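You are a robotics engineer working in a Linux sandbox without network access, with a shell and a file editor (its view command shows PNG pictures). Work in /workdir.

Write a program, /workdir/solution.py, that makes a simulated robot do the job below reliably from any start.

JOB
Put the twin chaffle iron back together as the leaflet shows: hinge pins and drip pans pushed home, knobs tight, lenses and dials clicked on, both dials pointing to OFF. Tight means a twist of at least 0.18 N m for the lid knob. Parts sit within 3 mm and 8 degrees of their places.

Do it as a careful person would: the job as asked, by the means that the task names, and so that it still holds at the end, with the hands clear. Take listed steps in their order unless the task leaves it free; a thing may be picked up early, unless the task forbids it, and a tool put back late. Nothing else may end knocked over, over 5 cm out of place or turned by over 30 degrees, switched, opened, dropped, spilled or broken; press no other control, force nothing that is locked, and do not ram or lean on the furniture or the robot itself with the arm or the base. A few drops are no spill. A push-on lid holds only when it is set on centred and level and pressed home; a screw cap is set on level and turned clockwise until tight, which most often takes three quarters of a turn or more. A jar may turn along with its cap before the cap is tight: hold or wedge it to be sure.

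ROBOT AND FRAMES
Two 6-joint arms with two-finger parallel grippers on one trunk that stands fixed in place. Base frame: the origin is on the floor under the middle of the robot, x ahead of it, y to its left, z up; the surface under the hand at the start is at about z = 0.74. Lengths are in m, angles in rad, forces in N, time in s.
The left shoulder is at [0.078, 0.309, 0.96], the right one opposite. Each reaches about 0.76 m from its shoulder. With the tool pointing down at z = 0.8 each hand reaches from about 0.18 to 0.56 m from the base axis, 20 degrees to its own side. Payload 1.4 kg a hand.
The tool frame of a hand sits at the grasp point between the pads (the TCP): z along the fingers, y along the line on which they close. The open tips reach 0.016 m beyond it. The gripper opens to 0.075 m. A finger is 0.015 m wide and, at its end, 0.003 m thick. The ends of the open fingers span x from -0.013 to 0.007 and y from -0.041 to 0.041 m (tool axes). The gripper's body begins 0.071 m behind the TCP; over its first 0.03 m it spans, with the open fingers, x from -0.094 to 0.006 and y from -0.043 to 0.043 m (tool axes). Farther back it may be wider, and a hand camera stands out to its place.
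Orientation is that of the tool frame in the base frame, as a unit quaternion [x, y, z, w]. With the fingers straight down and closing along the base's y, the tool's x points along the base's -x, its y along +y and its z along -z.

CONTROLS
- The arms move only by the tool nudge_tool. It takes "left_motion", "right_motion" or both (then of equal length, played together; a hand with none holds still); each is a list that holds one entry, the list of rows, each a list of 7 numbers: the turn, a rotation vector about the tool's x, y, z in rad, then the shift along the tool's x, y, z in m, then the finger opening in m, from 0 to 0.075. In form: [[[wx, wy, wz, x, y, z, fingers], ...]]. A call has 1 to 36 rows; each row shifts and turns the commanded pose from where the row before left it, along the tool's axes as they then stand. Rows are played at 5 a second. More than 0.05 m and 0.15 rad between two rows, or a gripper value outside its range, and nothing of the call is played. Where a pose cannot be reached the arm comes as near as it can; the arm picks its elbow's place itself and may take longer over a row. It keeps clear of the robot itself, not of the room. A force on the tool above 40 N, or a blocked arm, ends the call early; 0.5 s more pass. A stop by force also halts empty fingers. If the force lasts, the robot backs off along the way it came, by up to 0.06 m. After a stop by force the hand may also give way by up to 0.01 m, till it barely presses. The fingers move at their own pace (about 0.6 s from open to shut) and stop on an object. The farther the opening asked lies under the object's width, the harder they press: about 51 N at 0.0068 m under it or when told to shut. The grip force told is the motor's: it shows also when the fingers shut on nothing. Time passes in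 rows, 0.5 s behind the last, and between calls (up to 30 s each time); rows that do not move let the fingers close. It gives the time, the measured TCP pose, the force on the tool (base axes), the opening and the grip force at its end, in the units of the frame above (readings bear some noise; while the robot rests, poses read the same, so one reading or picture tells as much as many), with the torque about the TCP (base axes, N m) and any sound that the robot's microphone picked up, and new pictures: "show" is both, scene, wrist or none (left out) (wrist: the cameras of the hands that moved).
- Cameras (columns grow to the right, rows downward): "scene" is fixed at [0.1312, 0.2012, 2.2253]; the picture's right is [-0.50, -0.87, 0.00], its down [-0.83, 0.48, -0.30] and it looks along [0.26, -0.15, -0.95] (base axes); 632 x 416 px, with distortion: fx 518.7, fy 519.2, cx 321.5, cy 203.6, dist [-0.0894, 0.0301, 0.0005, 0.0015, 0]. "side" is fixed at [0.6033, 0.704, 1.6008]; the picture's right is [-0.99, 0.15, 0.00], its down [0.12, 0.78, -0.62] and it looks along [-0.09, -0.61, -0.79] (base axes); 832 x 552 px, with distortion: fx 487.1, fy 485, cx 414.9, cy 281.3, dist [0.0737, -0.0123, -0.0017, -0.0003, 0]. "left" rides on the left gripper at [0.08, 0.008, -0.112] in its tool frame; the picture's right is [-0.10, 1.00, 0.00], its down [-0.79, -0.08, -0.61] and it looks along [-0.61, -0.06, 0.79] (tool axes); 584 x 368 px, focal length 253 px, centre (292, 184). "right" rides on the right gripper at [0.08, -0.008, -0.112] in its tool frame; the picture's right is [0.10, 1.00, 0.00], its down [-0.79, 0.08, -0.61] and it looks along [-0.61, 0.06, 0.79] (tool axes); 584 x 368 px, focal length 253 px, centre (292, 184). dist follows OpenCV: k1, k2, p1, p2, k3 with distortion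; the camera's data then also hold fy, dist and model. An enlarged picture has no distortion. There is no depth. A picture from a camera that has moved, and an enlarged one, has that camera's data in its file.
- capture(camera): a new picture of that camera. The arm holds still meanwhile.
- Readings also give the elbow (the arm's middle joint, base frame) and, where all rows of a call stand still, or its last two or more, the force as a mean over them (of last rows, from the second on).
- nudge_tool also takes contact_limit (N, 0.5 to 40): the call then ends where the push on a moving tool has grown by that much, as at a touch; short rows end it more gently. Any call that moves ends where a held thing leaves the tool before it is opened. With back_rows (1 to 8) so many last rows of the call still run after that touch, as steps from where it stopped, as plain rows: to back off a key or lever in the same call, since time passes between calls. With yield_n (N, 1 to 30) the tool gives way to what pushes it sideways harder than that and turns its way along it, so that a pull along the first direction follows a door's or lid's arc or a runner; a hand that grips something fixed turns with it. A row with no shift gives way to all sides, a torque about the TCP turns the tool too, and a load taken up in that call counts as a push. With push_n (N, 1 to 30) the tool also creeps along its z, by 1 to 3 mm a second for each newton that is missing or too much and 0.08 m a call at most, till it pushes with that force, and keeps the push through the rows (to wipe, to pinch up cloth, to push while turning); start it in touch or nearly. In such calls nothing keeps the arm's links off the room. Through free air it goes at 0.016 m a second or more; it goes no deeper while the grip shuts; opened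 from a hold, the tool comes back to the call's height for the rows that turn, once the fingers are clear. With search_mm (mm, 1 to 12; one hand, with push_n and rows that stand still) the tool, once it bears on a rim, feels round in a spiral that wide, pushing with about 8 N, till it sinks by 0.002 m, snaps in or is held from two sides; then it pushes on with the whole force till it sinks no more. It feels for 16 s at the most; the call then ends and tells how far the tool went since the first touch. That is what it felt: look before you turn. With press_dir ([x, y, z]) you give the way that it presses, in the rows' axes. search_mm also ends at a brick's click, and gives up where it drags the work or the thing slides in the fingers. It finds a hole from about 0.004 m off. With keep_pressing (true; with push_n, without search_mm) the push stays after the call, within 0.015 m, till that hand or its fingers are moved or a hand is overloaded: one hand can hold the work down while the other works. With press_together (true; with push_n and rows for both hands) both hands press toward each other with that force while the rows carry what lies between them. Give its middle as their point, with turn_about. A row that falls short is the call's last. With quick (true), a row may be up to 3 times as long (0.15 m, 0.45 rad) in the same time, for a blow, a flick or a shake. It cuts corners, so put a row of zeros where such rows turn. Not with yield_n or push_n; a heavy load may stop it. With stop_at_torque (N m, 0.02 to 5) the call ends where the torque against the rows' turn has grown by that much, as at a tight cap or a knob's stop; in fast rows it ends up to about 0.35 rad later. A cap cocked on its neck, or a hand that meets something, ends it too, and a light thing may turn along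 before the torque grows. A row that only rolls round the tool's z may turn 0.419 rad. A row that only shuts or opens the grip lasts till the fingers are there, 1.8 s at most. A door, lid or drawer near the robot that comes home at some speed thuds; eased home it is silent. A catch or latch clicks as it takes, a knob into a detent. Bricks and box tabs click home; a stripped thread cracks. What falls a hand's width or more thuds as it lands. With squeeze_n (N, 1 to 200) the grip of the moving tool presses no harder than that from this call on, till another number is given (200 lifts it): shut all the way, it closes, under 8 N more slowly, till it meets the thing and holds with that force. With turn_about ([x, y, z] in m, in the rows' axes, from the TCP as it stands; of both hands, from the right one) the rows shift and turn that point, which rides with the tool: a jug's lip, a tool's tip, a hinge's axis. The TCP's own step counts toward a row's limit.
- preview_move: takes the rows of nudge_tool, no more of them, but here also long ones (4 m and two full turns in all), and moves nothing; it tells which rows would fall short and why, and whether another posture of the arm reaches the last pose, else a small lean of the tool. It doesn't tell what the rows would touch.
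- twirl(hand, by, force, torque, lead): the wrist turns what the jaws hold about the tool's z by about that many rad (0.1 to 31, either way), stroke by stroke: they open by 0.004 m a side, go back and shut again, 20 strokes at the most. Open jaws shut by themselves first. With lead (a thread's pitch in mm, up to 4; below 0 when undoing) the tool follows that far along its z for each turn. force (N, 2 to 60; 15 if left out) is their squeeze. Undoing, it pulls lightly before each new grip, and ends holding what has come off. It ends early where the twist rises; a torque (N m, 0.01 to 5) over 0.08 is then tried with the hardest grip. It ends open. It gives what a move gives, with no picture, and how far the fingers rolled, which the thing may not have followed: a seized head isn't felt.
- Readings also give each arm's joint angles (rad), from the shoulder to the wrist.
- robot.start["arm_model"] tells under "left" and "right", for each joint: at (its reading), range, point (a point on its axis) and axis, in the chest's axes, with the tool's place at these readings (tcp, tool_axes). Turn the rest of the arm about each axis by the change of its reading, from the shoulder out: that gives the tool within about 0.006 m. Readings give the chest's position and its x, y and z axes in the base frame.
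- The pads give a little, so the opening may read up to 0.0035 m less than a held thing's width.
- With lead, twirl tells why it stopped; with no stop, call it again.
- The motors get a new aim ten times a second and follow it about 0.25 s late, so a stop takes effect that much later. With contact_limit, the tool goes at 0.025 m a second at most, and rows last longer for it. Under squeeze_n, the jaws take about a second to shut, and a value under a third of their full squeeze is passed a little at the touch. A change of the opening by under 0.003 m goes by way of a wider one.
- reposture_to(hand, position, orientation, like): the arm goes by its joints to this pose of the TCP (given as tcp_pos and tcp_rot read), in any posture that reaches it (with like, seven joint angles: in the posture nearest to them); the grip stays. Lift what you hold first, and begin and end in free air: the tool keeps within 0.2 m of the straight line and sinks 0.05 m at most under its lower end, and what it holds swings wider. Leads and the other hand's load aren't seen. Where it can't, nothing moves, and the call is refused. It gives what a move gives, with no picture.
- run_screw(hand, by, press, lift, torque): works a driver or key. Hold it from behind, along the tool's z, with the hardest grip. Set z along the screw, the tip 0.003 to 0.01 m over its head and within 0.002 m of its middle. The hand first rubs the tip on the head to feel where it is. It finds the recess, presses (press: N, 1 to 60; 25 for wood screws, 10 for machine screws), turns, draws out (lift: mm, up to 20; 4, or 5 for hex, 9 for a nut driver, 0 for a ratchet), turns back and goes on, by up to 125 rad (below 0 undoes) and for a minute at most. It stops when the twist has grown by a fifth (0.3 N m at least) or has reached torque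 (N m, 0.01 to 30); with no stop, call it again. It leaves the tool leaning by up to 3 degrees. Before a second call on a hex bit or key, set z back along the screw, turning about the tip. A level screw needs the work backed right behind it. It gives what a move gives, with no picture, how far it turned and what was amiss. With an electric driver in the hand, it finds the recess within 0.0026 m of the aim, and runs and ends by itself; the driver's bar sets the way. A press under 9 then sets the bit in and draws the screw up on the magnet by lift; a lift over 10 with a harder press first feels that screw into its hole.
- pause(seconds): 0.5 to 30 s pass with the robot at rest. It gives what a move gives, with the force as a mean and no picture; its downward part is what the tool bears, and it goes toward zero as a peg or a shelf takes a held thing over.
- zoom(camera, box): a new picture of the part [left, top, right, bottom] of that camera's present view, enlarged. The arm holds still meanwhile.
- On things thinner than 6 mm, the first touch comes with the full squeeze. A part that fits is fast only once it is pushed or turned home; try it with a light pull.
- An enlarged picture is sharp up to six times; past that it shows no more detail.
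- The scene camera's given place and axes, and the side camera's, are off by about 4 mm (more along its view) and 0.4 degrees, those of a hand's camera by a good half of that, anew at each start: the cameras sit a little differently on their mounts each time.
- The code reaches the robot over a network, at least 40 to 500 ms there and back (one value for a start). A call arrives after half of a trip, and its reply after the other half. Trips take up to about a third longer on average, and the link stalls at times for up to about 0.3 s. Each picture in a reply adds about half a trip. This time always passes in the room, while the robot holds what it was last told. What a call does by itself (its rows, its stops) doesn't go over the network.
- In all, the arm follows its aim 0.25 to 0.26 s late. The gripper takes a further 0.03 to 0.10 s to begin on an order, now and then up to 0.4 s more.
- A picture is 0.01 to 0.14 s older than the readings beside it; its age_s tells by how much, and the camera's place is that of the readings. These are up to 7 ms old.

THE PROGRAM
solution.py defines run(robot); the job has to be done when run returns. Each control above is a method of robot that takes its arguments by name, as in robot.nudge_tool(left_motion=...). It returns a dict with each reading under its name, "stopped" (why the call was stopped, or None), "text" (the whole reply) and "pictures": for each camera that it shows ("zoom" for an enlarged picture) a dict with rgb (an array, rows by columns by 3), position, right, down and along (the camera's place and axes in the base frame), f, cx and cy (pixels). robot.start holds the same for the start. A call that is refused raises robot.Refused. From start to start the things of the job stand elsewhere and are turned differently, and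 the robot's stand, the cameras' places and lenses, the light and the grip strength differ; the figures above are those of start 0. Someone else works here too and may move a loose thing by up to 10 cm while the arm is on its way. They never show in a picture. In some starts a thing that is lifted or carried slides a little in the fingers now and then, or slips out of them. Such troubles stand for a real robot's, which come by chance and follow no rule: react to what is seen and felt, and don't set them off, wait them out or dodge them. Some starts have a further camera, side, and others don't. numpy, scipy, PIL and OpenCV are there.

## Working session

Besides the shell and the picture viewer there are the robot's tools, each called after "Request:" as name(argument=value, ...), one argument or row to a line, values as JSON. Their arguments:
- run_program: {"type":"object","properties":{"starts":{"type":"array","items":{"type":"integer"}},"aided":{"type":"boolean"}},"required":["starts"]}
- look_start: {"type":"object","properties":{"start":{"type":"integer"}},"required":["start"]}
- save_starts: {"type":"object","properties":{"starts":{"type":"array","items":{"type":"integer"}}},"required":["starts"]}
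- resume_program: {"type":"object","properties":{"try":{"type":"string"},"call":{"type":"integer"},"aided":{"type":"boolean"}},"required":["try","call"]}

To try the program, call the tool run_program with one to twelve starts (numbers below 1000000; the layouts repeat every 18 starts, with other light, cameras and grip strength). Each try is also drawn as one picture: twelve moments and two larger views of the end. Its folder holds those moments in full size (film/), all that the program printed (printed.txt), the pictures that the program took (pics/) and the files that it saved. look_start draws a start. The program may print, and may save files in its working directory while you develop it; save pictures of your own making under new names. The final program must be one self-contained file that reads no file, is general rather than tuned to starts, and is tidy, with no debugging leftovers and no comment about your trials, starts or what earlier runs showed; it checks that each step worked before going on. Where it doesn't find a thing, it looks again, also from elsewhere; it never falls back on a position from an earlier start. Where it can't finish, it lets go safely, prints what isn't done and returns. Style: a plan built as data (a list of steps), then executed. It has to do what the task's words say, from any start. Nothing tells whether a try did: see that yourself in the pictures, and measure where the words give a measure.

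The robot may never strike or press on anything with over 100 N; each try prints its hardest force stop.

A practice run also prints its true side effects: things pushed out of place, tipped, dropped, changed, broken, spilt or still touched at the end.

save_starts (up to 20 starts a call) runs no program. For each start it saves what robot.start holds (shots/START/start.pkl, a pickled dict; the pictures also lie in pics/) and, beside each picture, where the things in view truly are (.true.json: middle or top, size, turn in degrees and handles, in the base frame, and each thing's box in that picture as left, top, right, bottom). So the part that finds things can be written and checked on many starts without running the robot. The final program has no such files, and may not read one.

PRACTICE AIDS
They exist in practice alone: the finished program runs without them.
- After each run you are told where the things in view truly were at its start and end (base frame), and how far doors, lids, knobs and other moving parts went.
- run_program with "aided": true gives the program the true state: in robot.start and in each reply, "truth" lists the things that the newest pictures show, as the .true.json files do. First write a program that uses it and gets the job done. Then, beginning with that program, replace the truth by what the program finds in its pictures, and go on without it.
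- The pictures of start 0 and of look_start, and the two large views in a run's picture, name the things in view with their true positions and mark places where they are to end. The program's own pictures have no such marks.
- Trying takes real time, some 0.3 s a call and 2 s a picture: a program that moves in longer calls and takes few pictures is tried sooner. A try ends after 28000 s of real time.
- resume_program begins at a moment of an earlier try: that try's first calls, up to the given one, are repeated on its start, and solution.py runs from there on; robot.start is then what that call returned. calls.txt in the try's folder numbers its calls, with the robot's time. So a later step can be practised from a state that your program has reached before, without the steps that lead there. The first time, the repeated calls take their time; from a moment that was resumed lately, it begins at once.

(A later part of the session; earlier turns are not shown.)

```bash
cd /workdir; cat src/k_skills.py
```

```text
# ---------------------------------------------------------------- skills

TIGHT = 0.26


def likeliest(fitting):
    """The fit near what was expected or, if that is poor and a wider search does clearly better, the fit from that."""
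    near = fitting(False)
    far = fitting(True) if near.seen < 0.62 else near
    if far.seen > 1.2 * near.seen + 0.03: note("wide", near.seen, far.seen, twist_between(near.pose, far.pose))
    return far if far.seen > 1.2 * near.seen + 0.03 else near


class Track:
    """The straight way of a part into a seat. An offset on it is two lengths across it and the way still to go."""

    def __init__(self, step, seat, base):
        self.step, self.seat, self.base, self.key = step, seat, base, np.array(step.key) * MM
        across = np.cross(step.way, (1, 0, 0) if step.way[2] else UP)
        self.axes = np.array([np.cross(step.way, across), across, -step.way])
        self.hover = np.array([0, 0, (step.entry + 3) * MM - (step.seat[:3, 3] - seat[:3, 3]) @ step.way])

    @property
    def way(self):
        return self.base[:3, :3] @ self.step.way

    def place(self, offset):
        return self.base @ shift(offset @ self.axes) @ self.seat

    def offset(self, pose):
        return self.axes @ (apply(inverse(self.base) @ pose, self.key) - apply(self.seat, self.key))

    def aside(self, misses, camera):
        """Where to try after so many misses: on a spiral, drawn out along the line of sight, for depth is seen least well."""
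        sight = self.axes[:2] @ unit(apply(inverse(self.base) @ self.place(self.hover), self.key) - (inverse(self.base) @ camera)[:3, 3])
        spiral = 0.6 * MM * math.sqrt(misses - 1) * np.array([math.cos(2.4 * misses), math.sin(2.4 * misses)])
        return spiral + 1.2 * sight * (sight @ spiral)


class Skills:
    """What the hands can do with the parts and the base. The quarry is the thing that a hand last went for."""
    SEEN, SEEN_IN_PLACE = 0.25, 0.35
    TOUCH = np.zeros(6)

    def __init__(self, robot):
        self.world = World(robot)
        self.hands = [Hand(robot, name, self.world) for name in ("left", "right")]
        self.planner, self.quarry = Planner(self.world, self.hands), None

    def use(self, hand):
        for other in self.hands:
            if other is not hand:
                other.park()

    # ---- looking

    def sight(self, hand, thing, shift_mm):
        """Measures a thing that stands free; gives its pose in the hand's present reckoning."""
        views, turn_deg = hand.close_views(thing.surround), shift_mm * MM / DEG / thing.kind.shape.radius
        if thing is self.world.base:
            return self.sight_base(hand, views)
        standing = not thing.askew
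        fit = hand.see(thing, views, *(((shift_mm, shift_mm, 0.1), (0.05, 0.05, turn_deg)) if standing else (shift_mm, 2)))
        note("sight", thing, views, fit, None)
        if fit.seen < self.SEEN:
            thing.unseen += 1
            raise Setback(f"the {thing.kind.name} is not where it was")
        if thing.kind in self.world.tumbled:
            told = self.world.right_side(thing, views, fit.pose)
            if told is not None and told[:3, 2] @ fit.pose[:3, 2] < 0:
                raise Setback(f"the {thing.kind.name} lies the other way up")
        thing.pose = level(fit.pose) if standing else fit.pose
        return fit.pose

    def sight_base(self, eye, views):
        """Measures the base in the views of an eye, a hand or the world's scene camera; gives its pose in that eye's reckoning."""
        fit = eye.see(self.world.base, views, (2, 2, 0.1), (0.05, 0.05, 0.7))
        note("base", self.world.base, views, fit, None)
        if fit.count < 40:
            return self.world.base.pose
        if fit.seen < self.SEEN:
            raise Setback("the base is not where it was")
        self.world.move(self.world.base, level(fit.pose))
        return fit.pose

    def sight_load(self, hand, views, shift_mm=0.3, turn_deg=(0.7, 1.5, 0.7)):
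        """Measures the part in the fingers anew, also allowing that it has slid."""
        fit = likeliest(lambda widely: hand.see_load(views, *(((4, 1, 4), (3, 7, 3)) if widely else (shift_mm, turn_deg))))
        note("load", hand.load, views, fit, None)
        if fit.seen < self.SEEN or hand.sag:
            raise Setback(f"the {hand.load.kind.name} has moved in the fingers")
        hand.hold(hand.load, fit.pose)

    def sight_track(self, hand, track):
        """Measures the base and the held part in the same pictures."""
        around_key = np.vstack([around(0.03, z, 8) + track.key for z in (0, 0.01)])
        views = hand.close_views(np.vstack([apply(hand.load.pose, np.vstack([around_key, hand.load.kind.shape.hull])),
                                            apply(self.world.base.pose @ track.step.seat, around_key)]))
        track.base = self.sight_base(hand, views)
        self.sight_load(hand, views)

    def sight_placed(self, eye, thing):
        """Measures a part on the base against the base; gives the fit and the base's pose in the eye's present reckoning."""
        step, views = thing.step, eye.close_views(thing.surround)
        base = self.sight_base(eye, views)
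        prior = base @ step.guided(inverse(self.world.base.pose) @ thing.pose)
        fit = likeliest(lambda widely: self.world.fit(thing, views, prior, step.leeway(base, prior, widely)))
        note("seated", thing, views, fit, None)
        if fit.seen < self.SEEN_IN_PLACE:
            thing.unseen += fit.count > 25
            raise Setback(f"the {step} does not show in its place")
        fit.pose = base @ step.guided(inverse(base) @ fit.pose)
        self.world.move(thing, self.world.base.pose @ inverse(base) @ fit.pose)
        return fit, base

    def onlookers(self, thing):
        """Brings a hand to where it sees a thing, three times over and each time from another side."""
        for hand, pose in itertools.islice(self.planner.viewpoints(thing), 3):
            self.use(hand)
            hand.travel(pose, 0.06)
            yield hand

    def merit(self, thing, colours, fit):
        """How well a fit explains what an eye saw: by its edges, by the colour within them and by resting on something."""
        shape = thing.kind.shape
        paint = colours.at(next(iter(shape.spots)), apply(fit.pose[None], shape.bulk)).mean()
        return fit.seen * fit.count / (fit.count + 30) * (1 + paint) * self.world.rests(thing, fit.pose)

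    def guesses(self, thing, views, colours, near, scatter):
        """The few poses, near a given one or in a free seat, at which a part that may lie anyhow best fits one eye's views."""
        world, shape, falls = self.world, thing.kind.shape, self.world.falls(thing, near, scatter)
        painted = colours.at(next(iter(shape.spots)), apply(falls, shape.bulk)).mean(1)
        picks = falls[np.argsort(-(0.1 + painted) * world.random.uniform(0.6, 1, len(falls)))[:120]]
        seats = [raised(world.base.pose @ step.seat, 2 * MM) for step in PLAN if step.kind is thing.kind and not world.part(step)]
        fits, best = [world.fit(thing, views, pose, spread(4, 7)) for pose in (near, *seats, *picks)], []
        for fit in sorted(fits, key=lambda fit: -self.merit(thing, colours, fit))[:20]:
            if all(np.abs(apply(fit.pose, shape.hull).mean(0) - apply(pose, shape.hull).mean(0)).max() > 3 * MM for pose in best):
                best.append(fit.pose)
        return [*best[:6], *(pose @ thing.kind.flip for pose in best[:1])]

    def weigh_up(self, thing, sightings, pose):
        """Fits a guess to all sightings; gives its mean merit, the number of sightings that bear it out, and its pose."""
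        pose = self.world.fit(thing, [view for views, _ in sightings for view in views], pose, spread(4, 7)).pose
        fits = [self.world.fit(thing, views, pose, spread(0.7, 1)) for views, _ in sightings]
        merits = [self.merit(thing, colours, fit) if fit.count > 25 else 0.45 for fit, (_, colours) in zip(fits, sightings)]
        return math.prod(merits) ** (1 / len(merits)), sum(fit.seen > 0.45 and fit.count > 50 for fit in fits), pose

    def stray(self, kind, eye, view, *but):
        """A list with the likeliest place, in a view of the table, of a part that is not known to be there; it may be empty."""
        colours = Colours(view, eye.table_colour)
        colours.rule_out(view.covered([*self.world.solids(*but), *view.hiding], 3) | ~self.world.table_mask(view))
        pose, score = colours.best_place(kind, TABLE)
        note("stray", kind.name, getattr(eye, "name", "scene"), score, pose[:3, 3])
        return [pose] * int(score > 0.35)

    def trace(self, thing):
        """Finds out how a loose part lies that fell or did not show as it should; it is struck off unless two eyes agree on it."""
        self.use(None)
        self.quarry, world, sightings, guesses, found = thing, self.world, [], [], False
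        world.tumbled.add(thing.kind)
        for eye in itertools.chain([world], self.onlookers(thing)):
            scatter = 0.012 if len(sightings) == 1 else 0.03
            views = eye.close_views(around(thing.kind.shape.radius + 2.5 * scatter, thing.pose[2, 3], 8, *thing.pose[:2, 3]))
            places, wide = [(thing.pose, scatter)], views[0]
            if eye is world:
                views = [views[1], *world.overview()]
                wide = TableMap(views[1:]).view
                places += [(pose, 0.008) for pose in self.stray(thing.kind, eye, wide, thing)]
            sightings.append((views, Colours(wide, eye.table_colour)))
            guesses += [pose for place in places for pose in self.guesses(thing, *sightings[-1], *place)]
            merit, agreed, thing.pose = max((self.weigh_up(thing, sightings, pose) for pose in guesses), key=lambda rating: rating[0])
            note("fall", thing, sightings, merit, agreed)
            found = agreed > 1 and merit > 0.7
            told = world.right_side(thing, views, thing.pose) if found else None
            if told is not None:
                thing.pose = level(told) if tilt_of(told) < 6 * DEG and told[2, 3] < TABLE + 4 * MM else told
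                break
        if found: note("TRACED", thing)
        if not found:
            world.things.remove(thing)
        return found

    def sweep(self):
        """Eyes with their pictures of the table: the scene camera, then each hand from a few places."""
        self.use(None)
        yield self.world, TableMap(self.world.overview()).view
        for hand in self.hands:
            for pose in hand.lookouts():
                self.use(hand)
                hand.travel(pose, WIDE, 0.029)
                yield hand, hand.look()

    def seek(self, kind):
        """Looks all over the table for a missing part, and traces whatever has its colours."""
        for eye, view in self.sweep():
            for pose in self.stray(kind, eye, view):
                self.world.things.append(Thing(kind, pose))
                if self.trace(self.world.things[-1]):
                    return

    # ---- carrying

    def approach(self, hand, thing, grip, opening):
        """Brings the fingers to a grip, measuring the thing on the way; gives its pose in the hand's present reckoning."""
        self.use(hand)
        self.quarry = thing
        hand.travel(backed(thing.pose @ grip, 0.06), opening)
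        pose = self.sight(hand, thing, 3)
        hand.glide(backed(pose @ grip, 0.022))
        pose = self.sight(hand, thing, 0.8)
        hand.settle(pose @ grip, 1.5 * MM)
        return pose

    def pick(self, move):
        hand, thing, grips = move.hand, move.thing, move.grips or move.thing.kind.grips
        pose = self.approach(hand, thing, grips.poses[move.grip], grips.openings[move.grip])
        hand.grip(0, squeeze_n=200)
        if not -4.5 * MM < hand.width - grips.widths[move.grip] < 2 * MM:
            hand.grip(grips.openings[move.grip])
            thing.unseen += 2
            raise Setback(f"the fingers did not close on the {thing.kind.name}")
        views = hand.close_views(thing.surround)
        step, thing.step, thing.fast, thing.checked, thing.unseen = thing.step, None, False, False, 0
        hand.hold(thing, pose)
        hand.lag.weigh(0.5, 0.6)
        self.sight_load(hand, views, (0.6, 1.5, 0.6), (1, 0.7, 1.5))
        if step:
            self.withdraw(hand, step)
        hand.glide(raised(hand.pose, 0.015))

    def withdraw(self, hand, step):
        """Draws the held part out of its seat; one that sticks is left there."""
        way = self.world.base.pose[:3, :3] @ step.way
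        depth = (hand.load.pose - self.world.base.pose @ step.seat)[:3, 3] @ way + (step.entry + 6) * MM
        if depth > 0:
            goal = shift(-depth * way) @ hand.pose
            hand.glide(goal, 0.005, wrench=np.r_[-step.force * way, 0, 0, 0])
            hand.glide(hand.pose, wrench=self.TOUCH)
            if (hand.pose - goal)[:3, 3] @ way > 7 * MM:
                hand.load.step = step
                self.let_go(hand)
                raise Setback(f"the {step} sticks")

    def let_go(self, hand):
        hand.grip(hand.width + PLAY + 2 * MM)
        if hand.load: note("weight", round(hand.lag.state[-1], 2))
        hand.unload()
        hand.glide(backed(hand.pose, 0.03), 0.006)

    def lower(self, hand, height):
        """Lowers the held part to this height, or until it touches something."""
        with contextlib.suppress(Setback):
            hand.glide(raised(hand.pose, height - hand.load.pose[2, 3]), 0.008, wrench=self.TOUCH, contact_limit=8)

    def set_down(self, hand, pose):
        """Sets the held part down on the table; one that has slid in the fingers is lowered by feel."""
        thing = hand.load
        hand.travel(raised(pose, 0.025 + hand.sag) @ inverse(hand.held))
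        try:
            self.sight_load(hand, hand.close_views(thing.surround))
        except Setback:
            self.lower(hand, pose[2, 3])
        else:
            hand.settle(raised(pose, 0.005) @ inverse(hand.held), 2 * MM)
            hand.glide(pose @ inverse(hand.held), 0.003, wrench=np.r_[-UP, 0, 0, 0], at=hand.burden)
        self.let_go(hand)
        thing.pose = thing.pose if tilt_of(pose) else level(thing.pose)

    def drag(self, move):
        """Slides a thing over the table, pinched or hooked by the shut fingertips."""
        hand, thing, drags, heavy = move.hand, move.thing, move.grips, move.thing is self.world.base
        slide, opening = (move.stopover - thing.pose)[:3, 3], drags.openings[move.grip]
        self.approach(hand, thing, drags.poses[move.grip], opening)
        hand.grip(0, squeeze_n=200 if heavy else 12)
        start = hand.pose
        note("drag", hand.width * 1e3, opening * 1e3, slide)
        if heavy:
            self.haul(hand, shift(slide) @ start)
        else:
            self.draw(hand, shift(slide) @ start, 1.5 * (opening == 0))
        hand.glide(hand.pose, wrench=self.TOUCH)
        note("dragged", twist_between(start, hand.pose))
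        self.world.move(thing, shift(*(hand.pose - start)[:2, 3], 0) @ thing.pose)
        hand.grip(opening)
        hand.glide(backed(hand.pose, 0.035), 0.006)

    def draw(self, hand, goal, press):
        """Takes a light thing along, aiming farther by as much as the hand stays short."""
        lead = np.zeros(3)
        for _ in range(3):
            hand.glide(shift(lead) @ goal, 0.01, wrench=np.r_[-press * UP, 0, 0, 0], at=TIPS)
            short = (goal - hand.pose)[:3, 3] * (1, 1, 0)
            note("short", short, (hand.pose - goal)[2, 3] / MM)
            if np.linalg.norm(short) < 8 * MM:
                break
            lead = np.clip(lead + short, -0.04, 0.04)

    def haul(self, hand, goal):
        """Takes a heavy thing along by short stretches, each begun with the last one's pull, until it sticks or the fingers ride up."""
        ways = []
        for _ in range(20):
            *short, risen = (goal - hand.pose)[:3, 3] * (1, 1, -1)
            ways.append(np.linalg.norm(short))
            note("short", short, twist_between(goal, hand.pose)[2:] / (MM, DEG, DEG, DEG) * MM, hand.width / MM, np.array(hand.reply[hand.name + "_wrist_force"]) * MM)
            if ways[-1] < 8 * MM or risen > 6 * MM or len(ways) > 3 and ways[-3] - ways[-1] < 0.016:
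                break
            stretch = hand.steps(hand.pose, shift(*-unit(short) * max(ways[-1] - 0.022, 0), risen) @ goal, 0.008)
            if len(ways) > 1:
                hand.tug(stretch)
            else:
                hand.follow(stretch, np.r_[11 * unit(short), 0, 0, 0, 0], TIPS)

    # ---- fitting

    def peck(self, hand, track, goal, force=0.0):
        """Takes the held part to an offset on its track, pressing it on with this force; gives the offset reached."""
        free = not force and goal[2] > track.hover[2] - 1.5 * MM
        hand.glide(track.place(goal) @ inverse(hand.held), 0.004, wrench=None if free else np.r_[force * track.way, 0, 0, 0],
                   at=apply(hand.held, track.key))
        note("peck", goal, force, "found", track.offset(hand.load.pose))
        return track.offset(hand.load.pose)

    def insert(self, hand, step):
        """Lines the held part up before its seat, takes it in and lets it go."""
        thing, hand.heard, drift = hand.load, "", self.world.drift(step)
        track = Track(step, drift @ self.planner.best_seat(hand, step), self.world.base.pose)
        hand.travel(raised(track.place(track.hover), 0.04) @ inverse(hand.held))
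        self.sight_track(hand, track)
        track = Track(step, drift @ self.planner.best_seat(hand, step, hand.load.pose), track.base)
        ready = track.place(track.hover + (0, 0, (2 + 5 * (step.finish == "shove")) * MM)) @ inverse(hand.held)
        if step.finish == "shove":
            hand.glide(raised(ready, 0.035))
        hand.settle(ready, 2.5 * MM)
        self.sight_track(hand, track)
        try:
            now = self.work_in(hand, track)
            if step.finish == "centre":
                self.centre(hand, track, now)
            if step.finish == "click":
                self.click(hand, track, now)
        except Setback:
            if not hand.empty:
                self.withdraw(hand, step)
            elif step.finish == "shove" and track.offset(thing.pose)[2] < track.hover[2] / 2:
                thing.step = step
            raise
        thing.step, thing.fast = step, step.finish == "click"
        lying = track.place(np.array([0, 0, max(now[2], 0) * (step.finish in ("shove", "screw"))]))
        try:
            self.let_go(hand)
        finally:
            hand.unload()
            thing.pose = self.world.base.pose @ inverse(track.base) @ lying

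    def work_in(self, hand, track):
        """Takes the held part in by short pecks, each a little aside if the last one stuck; gives the offset reached."""
        step, now = track.step, track.offset(hand.load.pose)
        for _ in range(3):
            if np.linalg.norm(now[:2]) > 1.0 * MM or abs(now[2] - track.hover[2]) > 2.5 * MM:
                now = self.peck(hand, track, track.hover)
        if np.linalg.norm(now[:2]) > 6 * MM:
            raise Setback(f"the {step} cannot be lined up")
        misses, bias, aside, stride, deepest = 0, np.zeros(2), np.zeros(2), 8 * MM, now[2]
        while now[2] > step.slack * MM:
            before, goal = now, np.r_[aside + bias, max(now[2] - stride, (step.slack - 4.5) * MM)]
            now, stride = self.peck(hand, track, goal), 12 * MM
            bias = np.clip(bias + 0.35 * (aside - now[:2]), -2 * MM, 2 * MM)
            if now[2] > step.slack * MM and before[2] - now[2] < 0.6 * (before[2] - goal[2]):
                before, now = now, self.peck(hand, track, np.r_[0.5 * (now[:2] + aside), now[2] - MM], step.force)
                gained, deepest = min(before[2], deepest) - now[2], min(now[2], deepest)
                if gained < 2.5 * MM and now[2] > step.slack * MM:
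                    misses, stride = misses + 1, 8 * MM
                    if misses > 15:
                        raise Setback(f"the {step} does not go in")
                    aside = track.aside(misses, hand.pose @ hand.mount)
                    self.peck(hand, track, np.r_[aside + bias, min(before[2] + 4 * MM, track.hover[2] + MM)])
                    if misses % 3 == 0 or step.kind is PIN:
                        self.sight_track(hand, track)
                    now = track.offset(hand.load.pose)
            elif step.finish == "shove" and np.linalg.norm(now[:2] - aside) > 4.5 * MM:
                raise Setback(f"the {step} has swung aside")
        return now

    def centre(self, hand, track, now):
        """Sets a part that its seat does not guide down anew until it is in the middle."""
        bias = np.zeros(2)
        for _ in range(5):
            if np.linalg.norm(now[:2]) < 1.1 * MM:
                break
            self.peck(hand, track, np.r_[bias, 4 * MM])
            now = self.peck(hand, track, np.r_[bias, -1.5 * MM])
            bias -= 0.5 * now[:2]

    def click(self, hand, track, now):
        """Presses the held part down harder and harder until it snaps on."""
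        for force in (3, 6, 9, 12, 15):
            if "snap" not in hand.heard:
                self.peck(hand, track, np.r_[now[:2], 0], force)
        hand.glide(hand.pose, wrench=self.TOUCH)
        if "snap" not in hand.heard:
            raise Setback(f"the {track.step} does not click on")

    def shove(self, thing):
        """Pushes a part home with the shut fingertips."""
        step = thing.step

        def course(base, pose):
            way = base[:3, :3] @ step.way
            heel = pose @ np.r_[np.array(thing.kind.heel) * MM, 1]
            return heel[:3], way, ((base @ step.seat)[:3, 3] - pose[:3, 3]) @ way

        heel, way, distance = course(self.world.base.pose, thing.pose)
        hand, tool = self.planner.best_push(thing, heel, way, distance, 5 * MM)
        self.use(hand)
        hand.travel(raised(shift(-9 * MM * way) @ tool, 0.035), 0)
        fit, base = self.sight_placed(hand, thing)
        seen, way, distance = course(base, fit.pose)
        start, home = shift(seen - heel - 8 * MM * way) @ tool, shift(seen - heel + distance * way) @ tool
        hand.settle(start, 1.5 * MM)
        hand.glide(home, 0.004, wrench=self.TOUCH)
        with contextlib.suppress(Setback):
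            for force in (3, 6, 9, 12)[:3 + (thing.faults > 0)]:
                hand.follow([home] * 3, np.r_[force * way, 0, 0, 0], TIPS)
                note("shove", force, (apply(hand.pose, TIPS) - apply(home, TIPS)) @ base[:3, :3])
                if (apply(hand.pose, TIPS) - apply(home, TIPS)) @ way > (4 + force) * MM:
                    break
        hand.follow([home] * 2, self.TOUCH)
        thing.pose = shift(np.clip((apply(hand.pose, TIPS) - apply(start, TIPS)) @ way - 8 * MM, 0, distance) * way) @ thing.pose
        hand.glide(shift(-10 * MM * way) @ home, 0.006, wrench=self.TOUCH)
        hand.glide(raised(hand.pose, 0.035))

    def screw(self, thing):
        """Turns a knob clockwise by long strokes with a light squeeze and, once it resists, by short ones with a harder squeeze.

        The first stroke is made with open fingers, to tell the twist from the joints' friction.
        """
        hand, grips = self.planner.best_stroke(thing)
        wide, yaw = thing.kind.grips.widths[0] + 4 * PLAY, yaw_of(thing.pose)

        def aim():
            fit, base = self.sight_placed(hand, thing)
            return flat_pose(*fit.pose[:2, 3], (base @ thing.step.seat)[2, 3] + 2 * MM, yaw) @ grips

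        def stroke(tools, squeeze):
            hand.follow([tool for tool in tools[::-1] if np.linalg.norm(tool - tools[0]) < np.linalg.norm(hand.pose - tools[0])] + [tools[0]])
            if np.linalg.norm(apply(hand.pose, TIPS) - apply(tools[0], TIPS)) > 2 * MM:
                hand.settle(tools[0], 1.5 * MM)
            if squeeze:
                hand.grip(0, squeeze_n=squeeze)
                if hand.width < 0.02:
                    raise Setback(f"the fingers did not close on the {thing.step}")
            hand.follow(tools, np.r_[-1.5 * UP * (squeeze > 0), 0, 0, 0], inverse(grips[0])[:3, 3])
            moment = hand.reply[hand.name + "_moment"][2]
            note("turn", squeeze, moment, hand.width * 1e3, twist_between(tools[-1], hand.pose), hand.reply[hand.name + "_wrist_force"])
            hand.grip(wide)
            return moment

        self.use(hand)
        hand.travel(backed(thing.pose @ grips[0], 0.035), wide)
        tools = aim()
        hand.settle(tools[0], 1.5 * MM)
        idle, twists, squeeze = stroke(tools, 0), [0.0], 0
        while sum(twist > TIGHT for twist in twists) < 2:
            if len(twists) * len(grips) > 500:
                raise Setback(f"the {thing.step} does not get tight")
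            if twists[-1] < 0.1:
                squeeze = 14
                twists.append(stroke(tools, squeeze) - idle)
            else:
                tools, squeeze = aim(), np.clip(squeeze + 8 * (twists[-1] < 1.15 * TIGHT), 25, 46).item()
                twists.append(stroke(tools[-5:], squeeze) - idle)
        hand.glide(backed(hand.pose, 0.035), 0.006)

    def align(self, thing):
        """Shifts and turns a part on the base, keeping its height and lean, until it is seen to be in its place."""
        move, grips = self.planner.best_take(thing), thing.kind.grips
        if move is None:
            raise Setback(f"the {thing.step} cannot be gripped")
        hand = move.hand
        self.approach(hand, thing, grips.poses[move.grip], grips.openings[move.grip])
        hand.grip(0, squeeze_n=15)
        goal = hand.pose
        for _ in range(6):
            fit, base = self.sight_placed(hand, thing)
            now, place = level(fit.pose), level(base @ thing.step.seat)
            off, before = twist_between(now, place), hand.pose
            note("align", off)
            if np.linalg.norm(off[:2]) < 0.8 * MM and abs(off[5]) < 2 * DEG or np.linalg.norm((goal - before)[:3, 3]) > 0.02:
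                break
            goal = place @ inverse(now) @ goal
            hand.glide(goal, 0.003, wrench=self.TOUCH)
            change = twist_between(fit.pose, hand.pose @ inverse(before) @ fit.pose)
            self.world.move(thing, twisted(thing.pose, change * (1, 1, 0, 0, 0, 1)))
        hand.glide(hand.pose, wrench=self.TOUCH)
        self.let_go(hand)
```

```bash
cd /workdir; cat src/l_job.py src/f_steps.py src/z_run.py
```

```text
# ---------------------------------------------------------------- the job

class Job(Skills):
    """Executes the tasks of the schedule. Each tells whether it is done; if not, or after a setback, it is tried anew."""
    TRIES = 10

    @property
    def mishaps(self):
        return Setback, self.world.robot.Refused, ArithmeticError, LookupError, ValueError, cv2.error

    def execute(self, task):
        upset = False
        for _ in range(self.TRIES):
            try:
                if upset:
                    self.recover()
                upset = False
                if task.action(self, *task.arguments):
                    self.planner.shunned.clear()
                    return True
            except self.mishaps as why:
                note("SETBACK", task.name, why)
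                print(f"Setback while trying to {task.name}: {why}")
                self.planner.shunned += [hand.pose for hand in self.hands if not hand.parked]
                upset = True
        return False

    def prepare(self):
        for hand in self.hands:
            hand.fall_in_step(solve_joints(hand.side, hand.rest))
        self.world.chart()
        for hand in self.hands:
            self.use(hand)
            hand.get_bearings()
        for kind in World.SOUGHT:
            for _ in range(self.world.missing(kind)):
                self.seek(kind)
        return True

    def look_around(self):
        self.use(None)
        self.world.survey()
        note("survey", [(t.kind.name, t.pose[:2, 3].round(3).tolist()) for t in self.world.things if not t.step])

    def make_room(self, steps):
        """Slides the base to where the hands reach the seats of these steps and all parts."""
        for _ in range(4):
            move = self.planner.best_slide(steps)
            note("move", "base", move)
            if move is None:
                break
            zone = swept(BASE.shape, self.world.base.pose, move.stopover)
            for thing in self.world.within(zone):
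                self.put_aside(thing, zone)
            self.look_around()
            if not self.world.within(zone):
                self.drag(move)
                self.look_around()
        return True

    def put_aside(self, thing, *zones):
        move = self.planner.best_aside(thing, zones)
        note("move", "aside " + thing.kind.name, move)
        if move is None:
            raise Setback(f"the {thing.kind.name} cannot be put aside")
        self.pick(move)
        self.set_down(move.hand, move.stopover)
        if move.grips:
            self.trace(thing)

    def fit(self, step):
        """Brings a step's part into its seat and makes it fast; tells whether it, and the lid that it goes on, sit well."""
        thing, below = self.world.part(step), step.on or step.over
        if thing is None and below and not self.fit(below):
            return False
        if step.on and not (thing and thing.fast):
            self.world.part(step.on).checked = False
        thing = thing or self.carry(step)
        if step.finish in ("shove", "screw") and not thing.fast:
            getattr(self, step.finish)(thing)
            thing.fast = True
        if step.on and not self.fit(step.on):
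            return False
        thing.checked = thing.checked or step.kind in (KNOB, LENS) or self.sits_well(thing)
        return thing.checked

    def review(self, steps):
        """Looks at the parts of these steps from above, and more closely at any that seems amiss."""
        self.use(None)
        for thing in filter(None, map(self.world.part, steps)):
            thing.checked = False
            with contextlib.suppress(Setback):
                thing.checked = self.judge(self.world, thing) == "well"
        return all(self.fit(step) for step in steps)

    def carry(self, step):
        """Brings a part to the step's seat, by way of stopovers if need be; one that is there already is set in anew."""
        if not self.world.part(step) and not self.world.loose(step.kind):
            self.seek(step.kind)
            self.tidy()
        for _ in range(6):
            placed, loose = self.world.part(step), self.world.loose(step.kind)
            in_lane = [thing for thing in self.world.within(self.planner.lane(step)) if thing in loose]
            for thing in in_lane[placed is None:]:
                self.put_aside(thing)
            move = self.planner.best_move(step, [placed] if placed else in_lane[:1] or loose)
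            note("move", step, move)
            if move is None:
                break
            if move.dragged:
                self.drag(move)
                self.look_around()
                continue
            self.pick(move)
            if move.stopover is None:
                self.insert(move.hand, step)
                return move.thing
            self.set_down(move.hand, move.stopover)
        raise Setback(f"there is no way to bring the {step} to its seat")

    def sits_well(self, thing):
        """Whether a part is in its seat. If it is not, it is set right, or left to be pushed again."""
        fault, riders = self.inspect(thing), self.world.riders(thing)
        if fault == "well":
            thing.unseen = 0
            return True
        note("FAULT", str(thing.step), fault)
        thing.faults += 1
        if thing.kind is DIAL or riders and (fault == "aside" or any(rider.kind is KNOB for rider in riders)):
            self.align(thing)
        elif thing.step.finish == "shove" and thing.faults % 2:
            thing.fast = False
        else:
            for rider in riders:
                self.put_aside(rider)
            self.carry(thing.step)
        return False

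    def judge(self, eye, thing):
        """Whether a part sits "well", "aside" or "high"; None if this eye cannot tell."""
        fit, base = self.sight_placed(eye, thing)
        lying = inverse(base @ thing.step.seat) @ fit.pose
        off, tilt = (apply(lying, AXLE) - AXLE) / MM, tilt_of(lying) * (thing.kind is not PIN)
        yaw, doubt = yaw_of(lying) * (thing.kind.repeat > 0), np.sqrt(np.diag(fit.cover)[:2]).max()
        note("offset", thing.kind.name, getattr(eye, "name", "scene"), off * MM, round(tilt / DEG, 1), round(yaw / DEG, 1), round(doubt / MM, 1))
        if doubt > MM:
            return None
        if abs(off[2]) > 2.6 or tilt > 5 * DEG:
            return "high"
        return "aside" if np.linalg.norm(off[:2]) > thing.step.within or abs(yaw) > 4.5 * DEG else "well"

    def eyes(self, thing):
        """Brings one eye after the other to where it sees a part; a dial's pointer is read by the scene camera."""
        if thing.kind is DIAL:
            self.use(None)
            yield from [self.world] * 2
        yield from [hand for hand in self.hands if apart(hand.pose, thing.pose) < 0.16]
        yield from self.onlookers(thing)

    def inspect(self, thing):
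        """The verdict on a part on the base; a fault is confirmed from a second side."""
        verdicts = []
        for eye in self.eyes(thing):
            with contextlib.suppress(Setback):
                verdicts += filter(None, [self.judge(eye, thing)])
            if "well" in verdicts or len(verdicts) > 1:
                break
        if not verdicts:
            raise Setback(f"the {thing.step} does not show in its place")
        return verdicts[-1]

    def free(self, hand):
        """Sets down what a hand still holds and draws it back; a part that it has lost may have shifted those that lie free."""
        if hand.load:
            hand.grip(0)
            if hand.empty:
                note("LOST", hand.load.kind.name, hand.load.pose[:3, 3])
                hand.unload()
                for thing in self.world.things:
                    thing.checked &= thing.fast
            else:
                self.set_down(hand, self.planner.best_rest(hand))
        if not hand.parked:
            hand.grip(max(hand.opening, hand.width + PLAY, 0.02))
            hand.glide(backed(hand.pose, 0.03), 0.006, wrench=self.TOUCH)

    def tidy(self):
        """Looks at the whole table and stands up what has tumbled."""
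        self.look_around()
        for _ in range(5):
            for thing in [thing for thing in self.world.loose() if thing.askew][:1]:
                self.put_aside(thing)
                self.look_around()

    def account_for(self, thing):
        """Traces a part that keeps failing to show in its place; it keeps its step unless it is found elsewhere."""
        step, pose, thing.step, thing.unseen = thing.step, thing.pose, None, 0
        if not self.trace(thing):
            thing.pose = pose
            self.world.things.append(thing)
        if thing.pose is pose or step.holds(inverse(self.world.base.pose) @ thing.pose):
            thing.step = step

    def recover(self):
        for hand in self.hands:
            self.free(hand)
        if self.quarry in self.world.loose():
            self.trace(self.quarry)
        for thing in [thing for thing in self.world.things if thing.step and thing.unseen > 2 and not self.world.riders(thing)]:
            self.account_for(thing)
        self.tidy()

    def leave(self):
        """Empties the hands, if need be where they are, and takes them clear of the table."""
        def put_down(hand):
            if hand.load:
                self.lower(hand, TABLE)
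                self.let_go(hand)

        for hand in self.hands:
            for action in (self.free, put_down, Hand.park) * 2:
                with contextlib.suppress(*self.mishaps):
                    action(hand)


@dataclass
class Task:
    name: str
    action: callable
    arguments: tuple = ()


SCHEDULE = [
    Task("find the parts", Job.prepare),
    *(Task(f"fit the {step}", Job.fit, (step,)) for step in PLAN[:2]),
    Task("bring the base within reach", Job.make_room, (PLAN[2:],)),
    *(Task(f"fit the {step}", Job.fit, (step,)) for step in PLAN[2:]),
    Task("look the iron over", Job.review, ([step for step in PLAN if step.kind in (TEAL, YELLOW, PIN, DIAL, PAN)],)),
]


# ---------------------------------------------------------------- the leaflet as a plan

AXLE = np.array([0, 0, 8 * MM])


@dataclass(eq=False)
class Step:
    """One part into one seat. Poses and ways are in the base's frame, lengths in mm.

    The part goes in along its way and first meets the iron when it is `entry` short of the seat; `key` is
    the point of it that has to be lined up best, and it is in when no more than `slack` is left.
    `finish` tells how it is made fast, and it has to end `within` so much of the seat. A pin or a knob
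    goes `on` the lid of an earlier step; a plate or a lid lies `over` the part of one.
    """
    kind: Kind
    where: str
    seat: np.ndarray
    entry: float
    key: tuple
    force: float
    finish: str = "rest"
    way: np.ndarray = field(default_factory=lambda: -UP)
    slack: float = 2.5
    within: float = 2.6
    on: "Step" = None
    over: "Step" = None

    def __str__(self):
        return f"{self.kind.name} ({self.where})"

    def short_of(self, length, roll):
        """The pose of a pin or a pan that has this far to go and is rolled about its way."""
        return shift(-self.way * length) @ self.seat @ shift(AXLE) @ turn(0, roll) @ shift(-AXLE)

    def holds(self, pose):
        """Whether a part at this pose is in the seat, or partly in."""
        length, marks = np.clip((self.seat - pose)[:3, 3] @ self.way, 0, self.entry * MM), np.array([AXLE, np.array(self.key) * MM])
        return np.abs(apply(pose, marks) - apply(self.short_of(length, 0), marks)).max() < 4 * MM

    def guided(self, pose):
        """A measured pose of the part, set right by what its seat allows."""
        lying = inverse(self.seat) @ pose
        if self.finish == "shove":
            roll = wrap(6 * math.atan2(lying[2, 1], lying[1, 1])) / 6
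            return self.short_of((apply(self.seat, AXLE) - apply(pose, AXLE)) @ self.way, roll * (self.kind is PIN))
        if self.finish == "centre":
            return pose @ turn(2, lying[0, 3] / ((HINGE[0] - WELL[1]) * MM) - yaw_of(lying))
        return self.seat @ turn(2, yaw_of(lying)) if self.finish == "click" else pose

    def leeway(self, base, pose, widely):
        """The covariance of a part's pose in this seat, before it is looked at."""
        along = np.abs(self.way)
        if self.finish == "shove":
            cover = spread(0.6 + (3 + 4 * widely) * along, 1.3 + 15 * along * (self.kind is PIN), base)
            return carried(cover, apply(pose, AXLE), pose[:3, 3])
        return spread(0.7, 1, base) if self.finish == "click" else spread(2 + 3 * widely + 2 * along, 3 + 2 * widely, base)


def make_plan():
    sides = (("left", -1), ("right", 1))

    def at(x, y, z, yaw=0.0):
        return flat_pose(x * MM, y * MM, z * MM, yaw)

    def in_well(side, z):
        return at(side * WELL[0], WELL[1], z)

    rings = {name: Step(RING, name, in_well(side, 34), 8, (0, 0, 0), 3) for name, side in sides}
    lowers = {name: Step(LOWER, name, in_well(side, 43), 7, (0, -60, 0), 2, over=rings[name]) for name, side in sides}
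    uppers = {name: Step(UPPER, name, in_well(side, 55), 25, (0, 68, 2), 2, "centre", within=2.2, over=lowers[name])
              for name, side in sides}
    lids = {name: Step(lid, name, in_well(side, 62.5), 28, (0, 50, 0), 2.5, "centre", within=1.8, over=uppers[name])
            for lid, (name, side) in zip((TEAL, YELLOW), sides)}
    return [
        *rings.values(), *lowers.values(), *uppers.values(), *lids.values(),
        *(Step(PIN, name, at(side * (WELL[0] + 8.4), HINGE[0], HINGE[1] - 8, (side + 1) * math.pi / 2), 41.6, (29, 0, 8), 3,
               "shove", np.array([-side, 0.0, 0.0]), 3.5, 2.2, lids[name]) for name, side in sides),
        *(Step(KNOB, name, in_well(side, 93), 10, (0, 0, 0), 2.5, "screw", slack=6.5, on=lids[name]) for name, side in sides),
        *(Step(LENS, name, at(side * POSTS[0], POSTS[2], 34), 10, (0, 0, 0), 2.5, "click", slack=4.5) for name, side in sides),
        *(Step(DIAL, name, at(side * POSTS[1], POSTS[2], 34), 10, (0, 0, 0), 2.5, "click", slack=4.5) for name, side in sides),
        *(Step(PAN, name, at(side * WELL[0], -88, 10), 60, (0, 42, 0), 3, "shove", np.array([0.0, 1.0, 0.0]), 3.5, 2.2)
          for name, side in sides),
    ]


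PLAN = make_plan()


def run(robot):
    job = Job(robot)
    undone = list(itertools.dropwhile(job.execute, SCHEDULE))
    job.leave()
    print("Not done: " + "; ".join(task.name for task in undone) if undone else "The iron is put together.")
```

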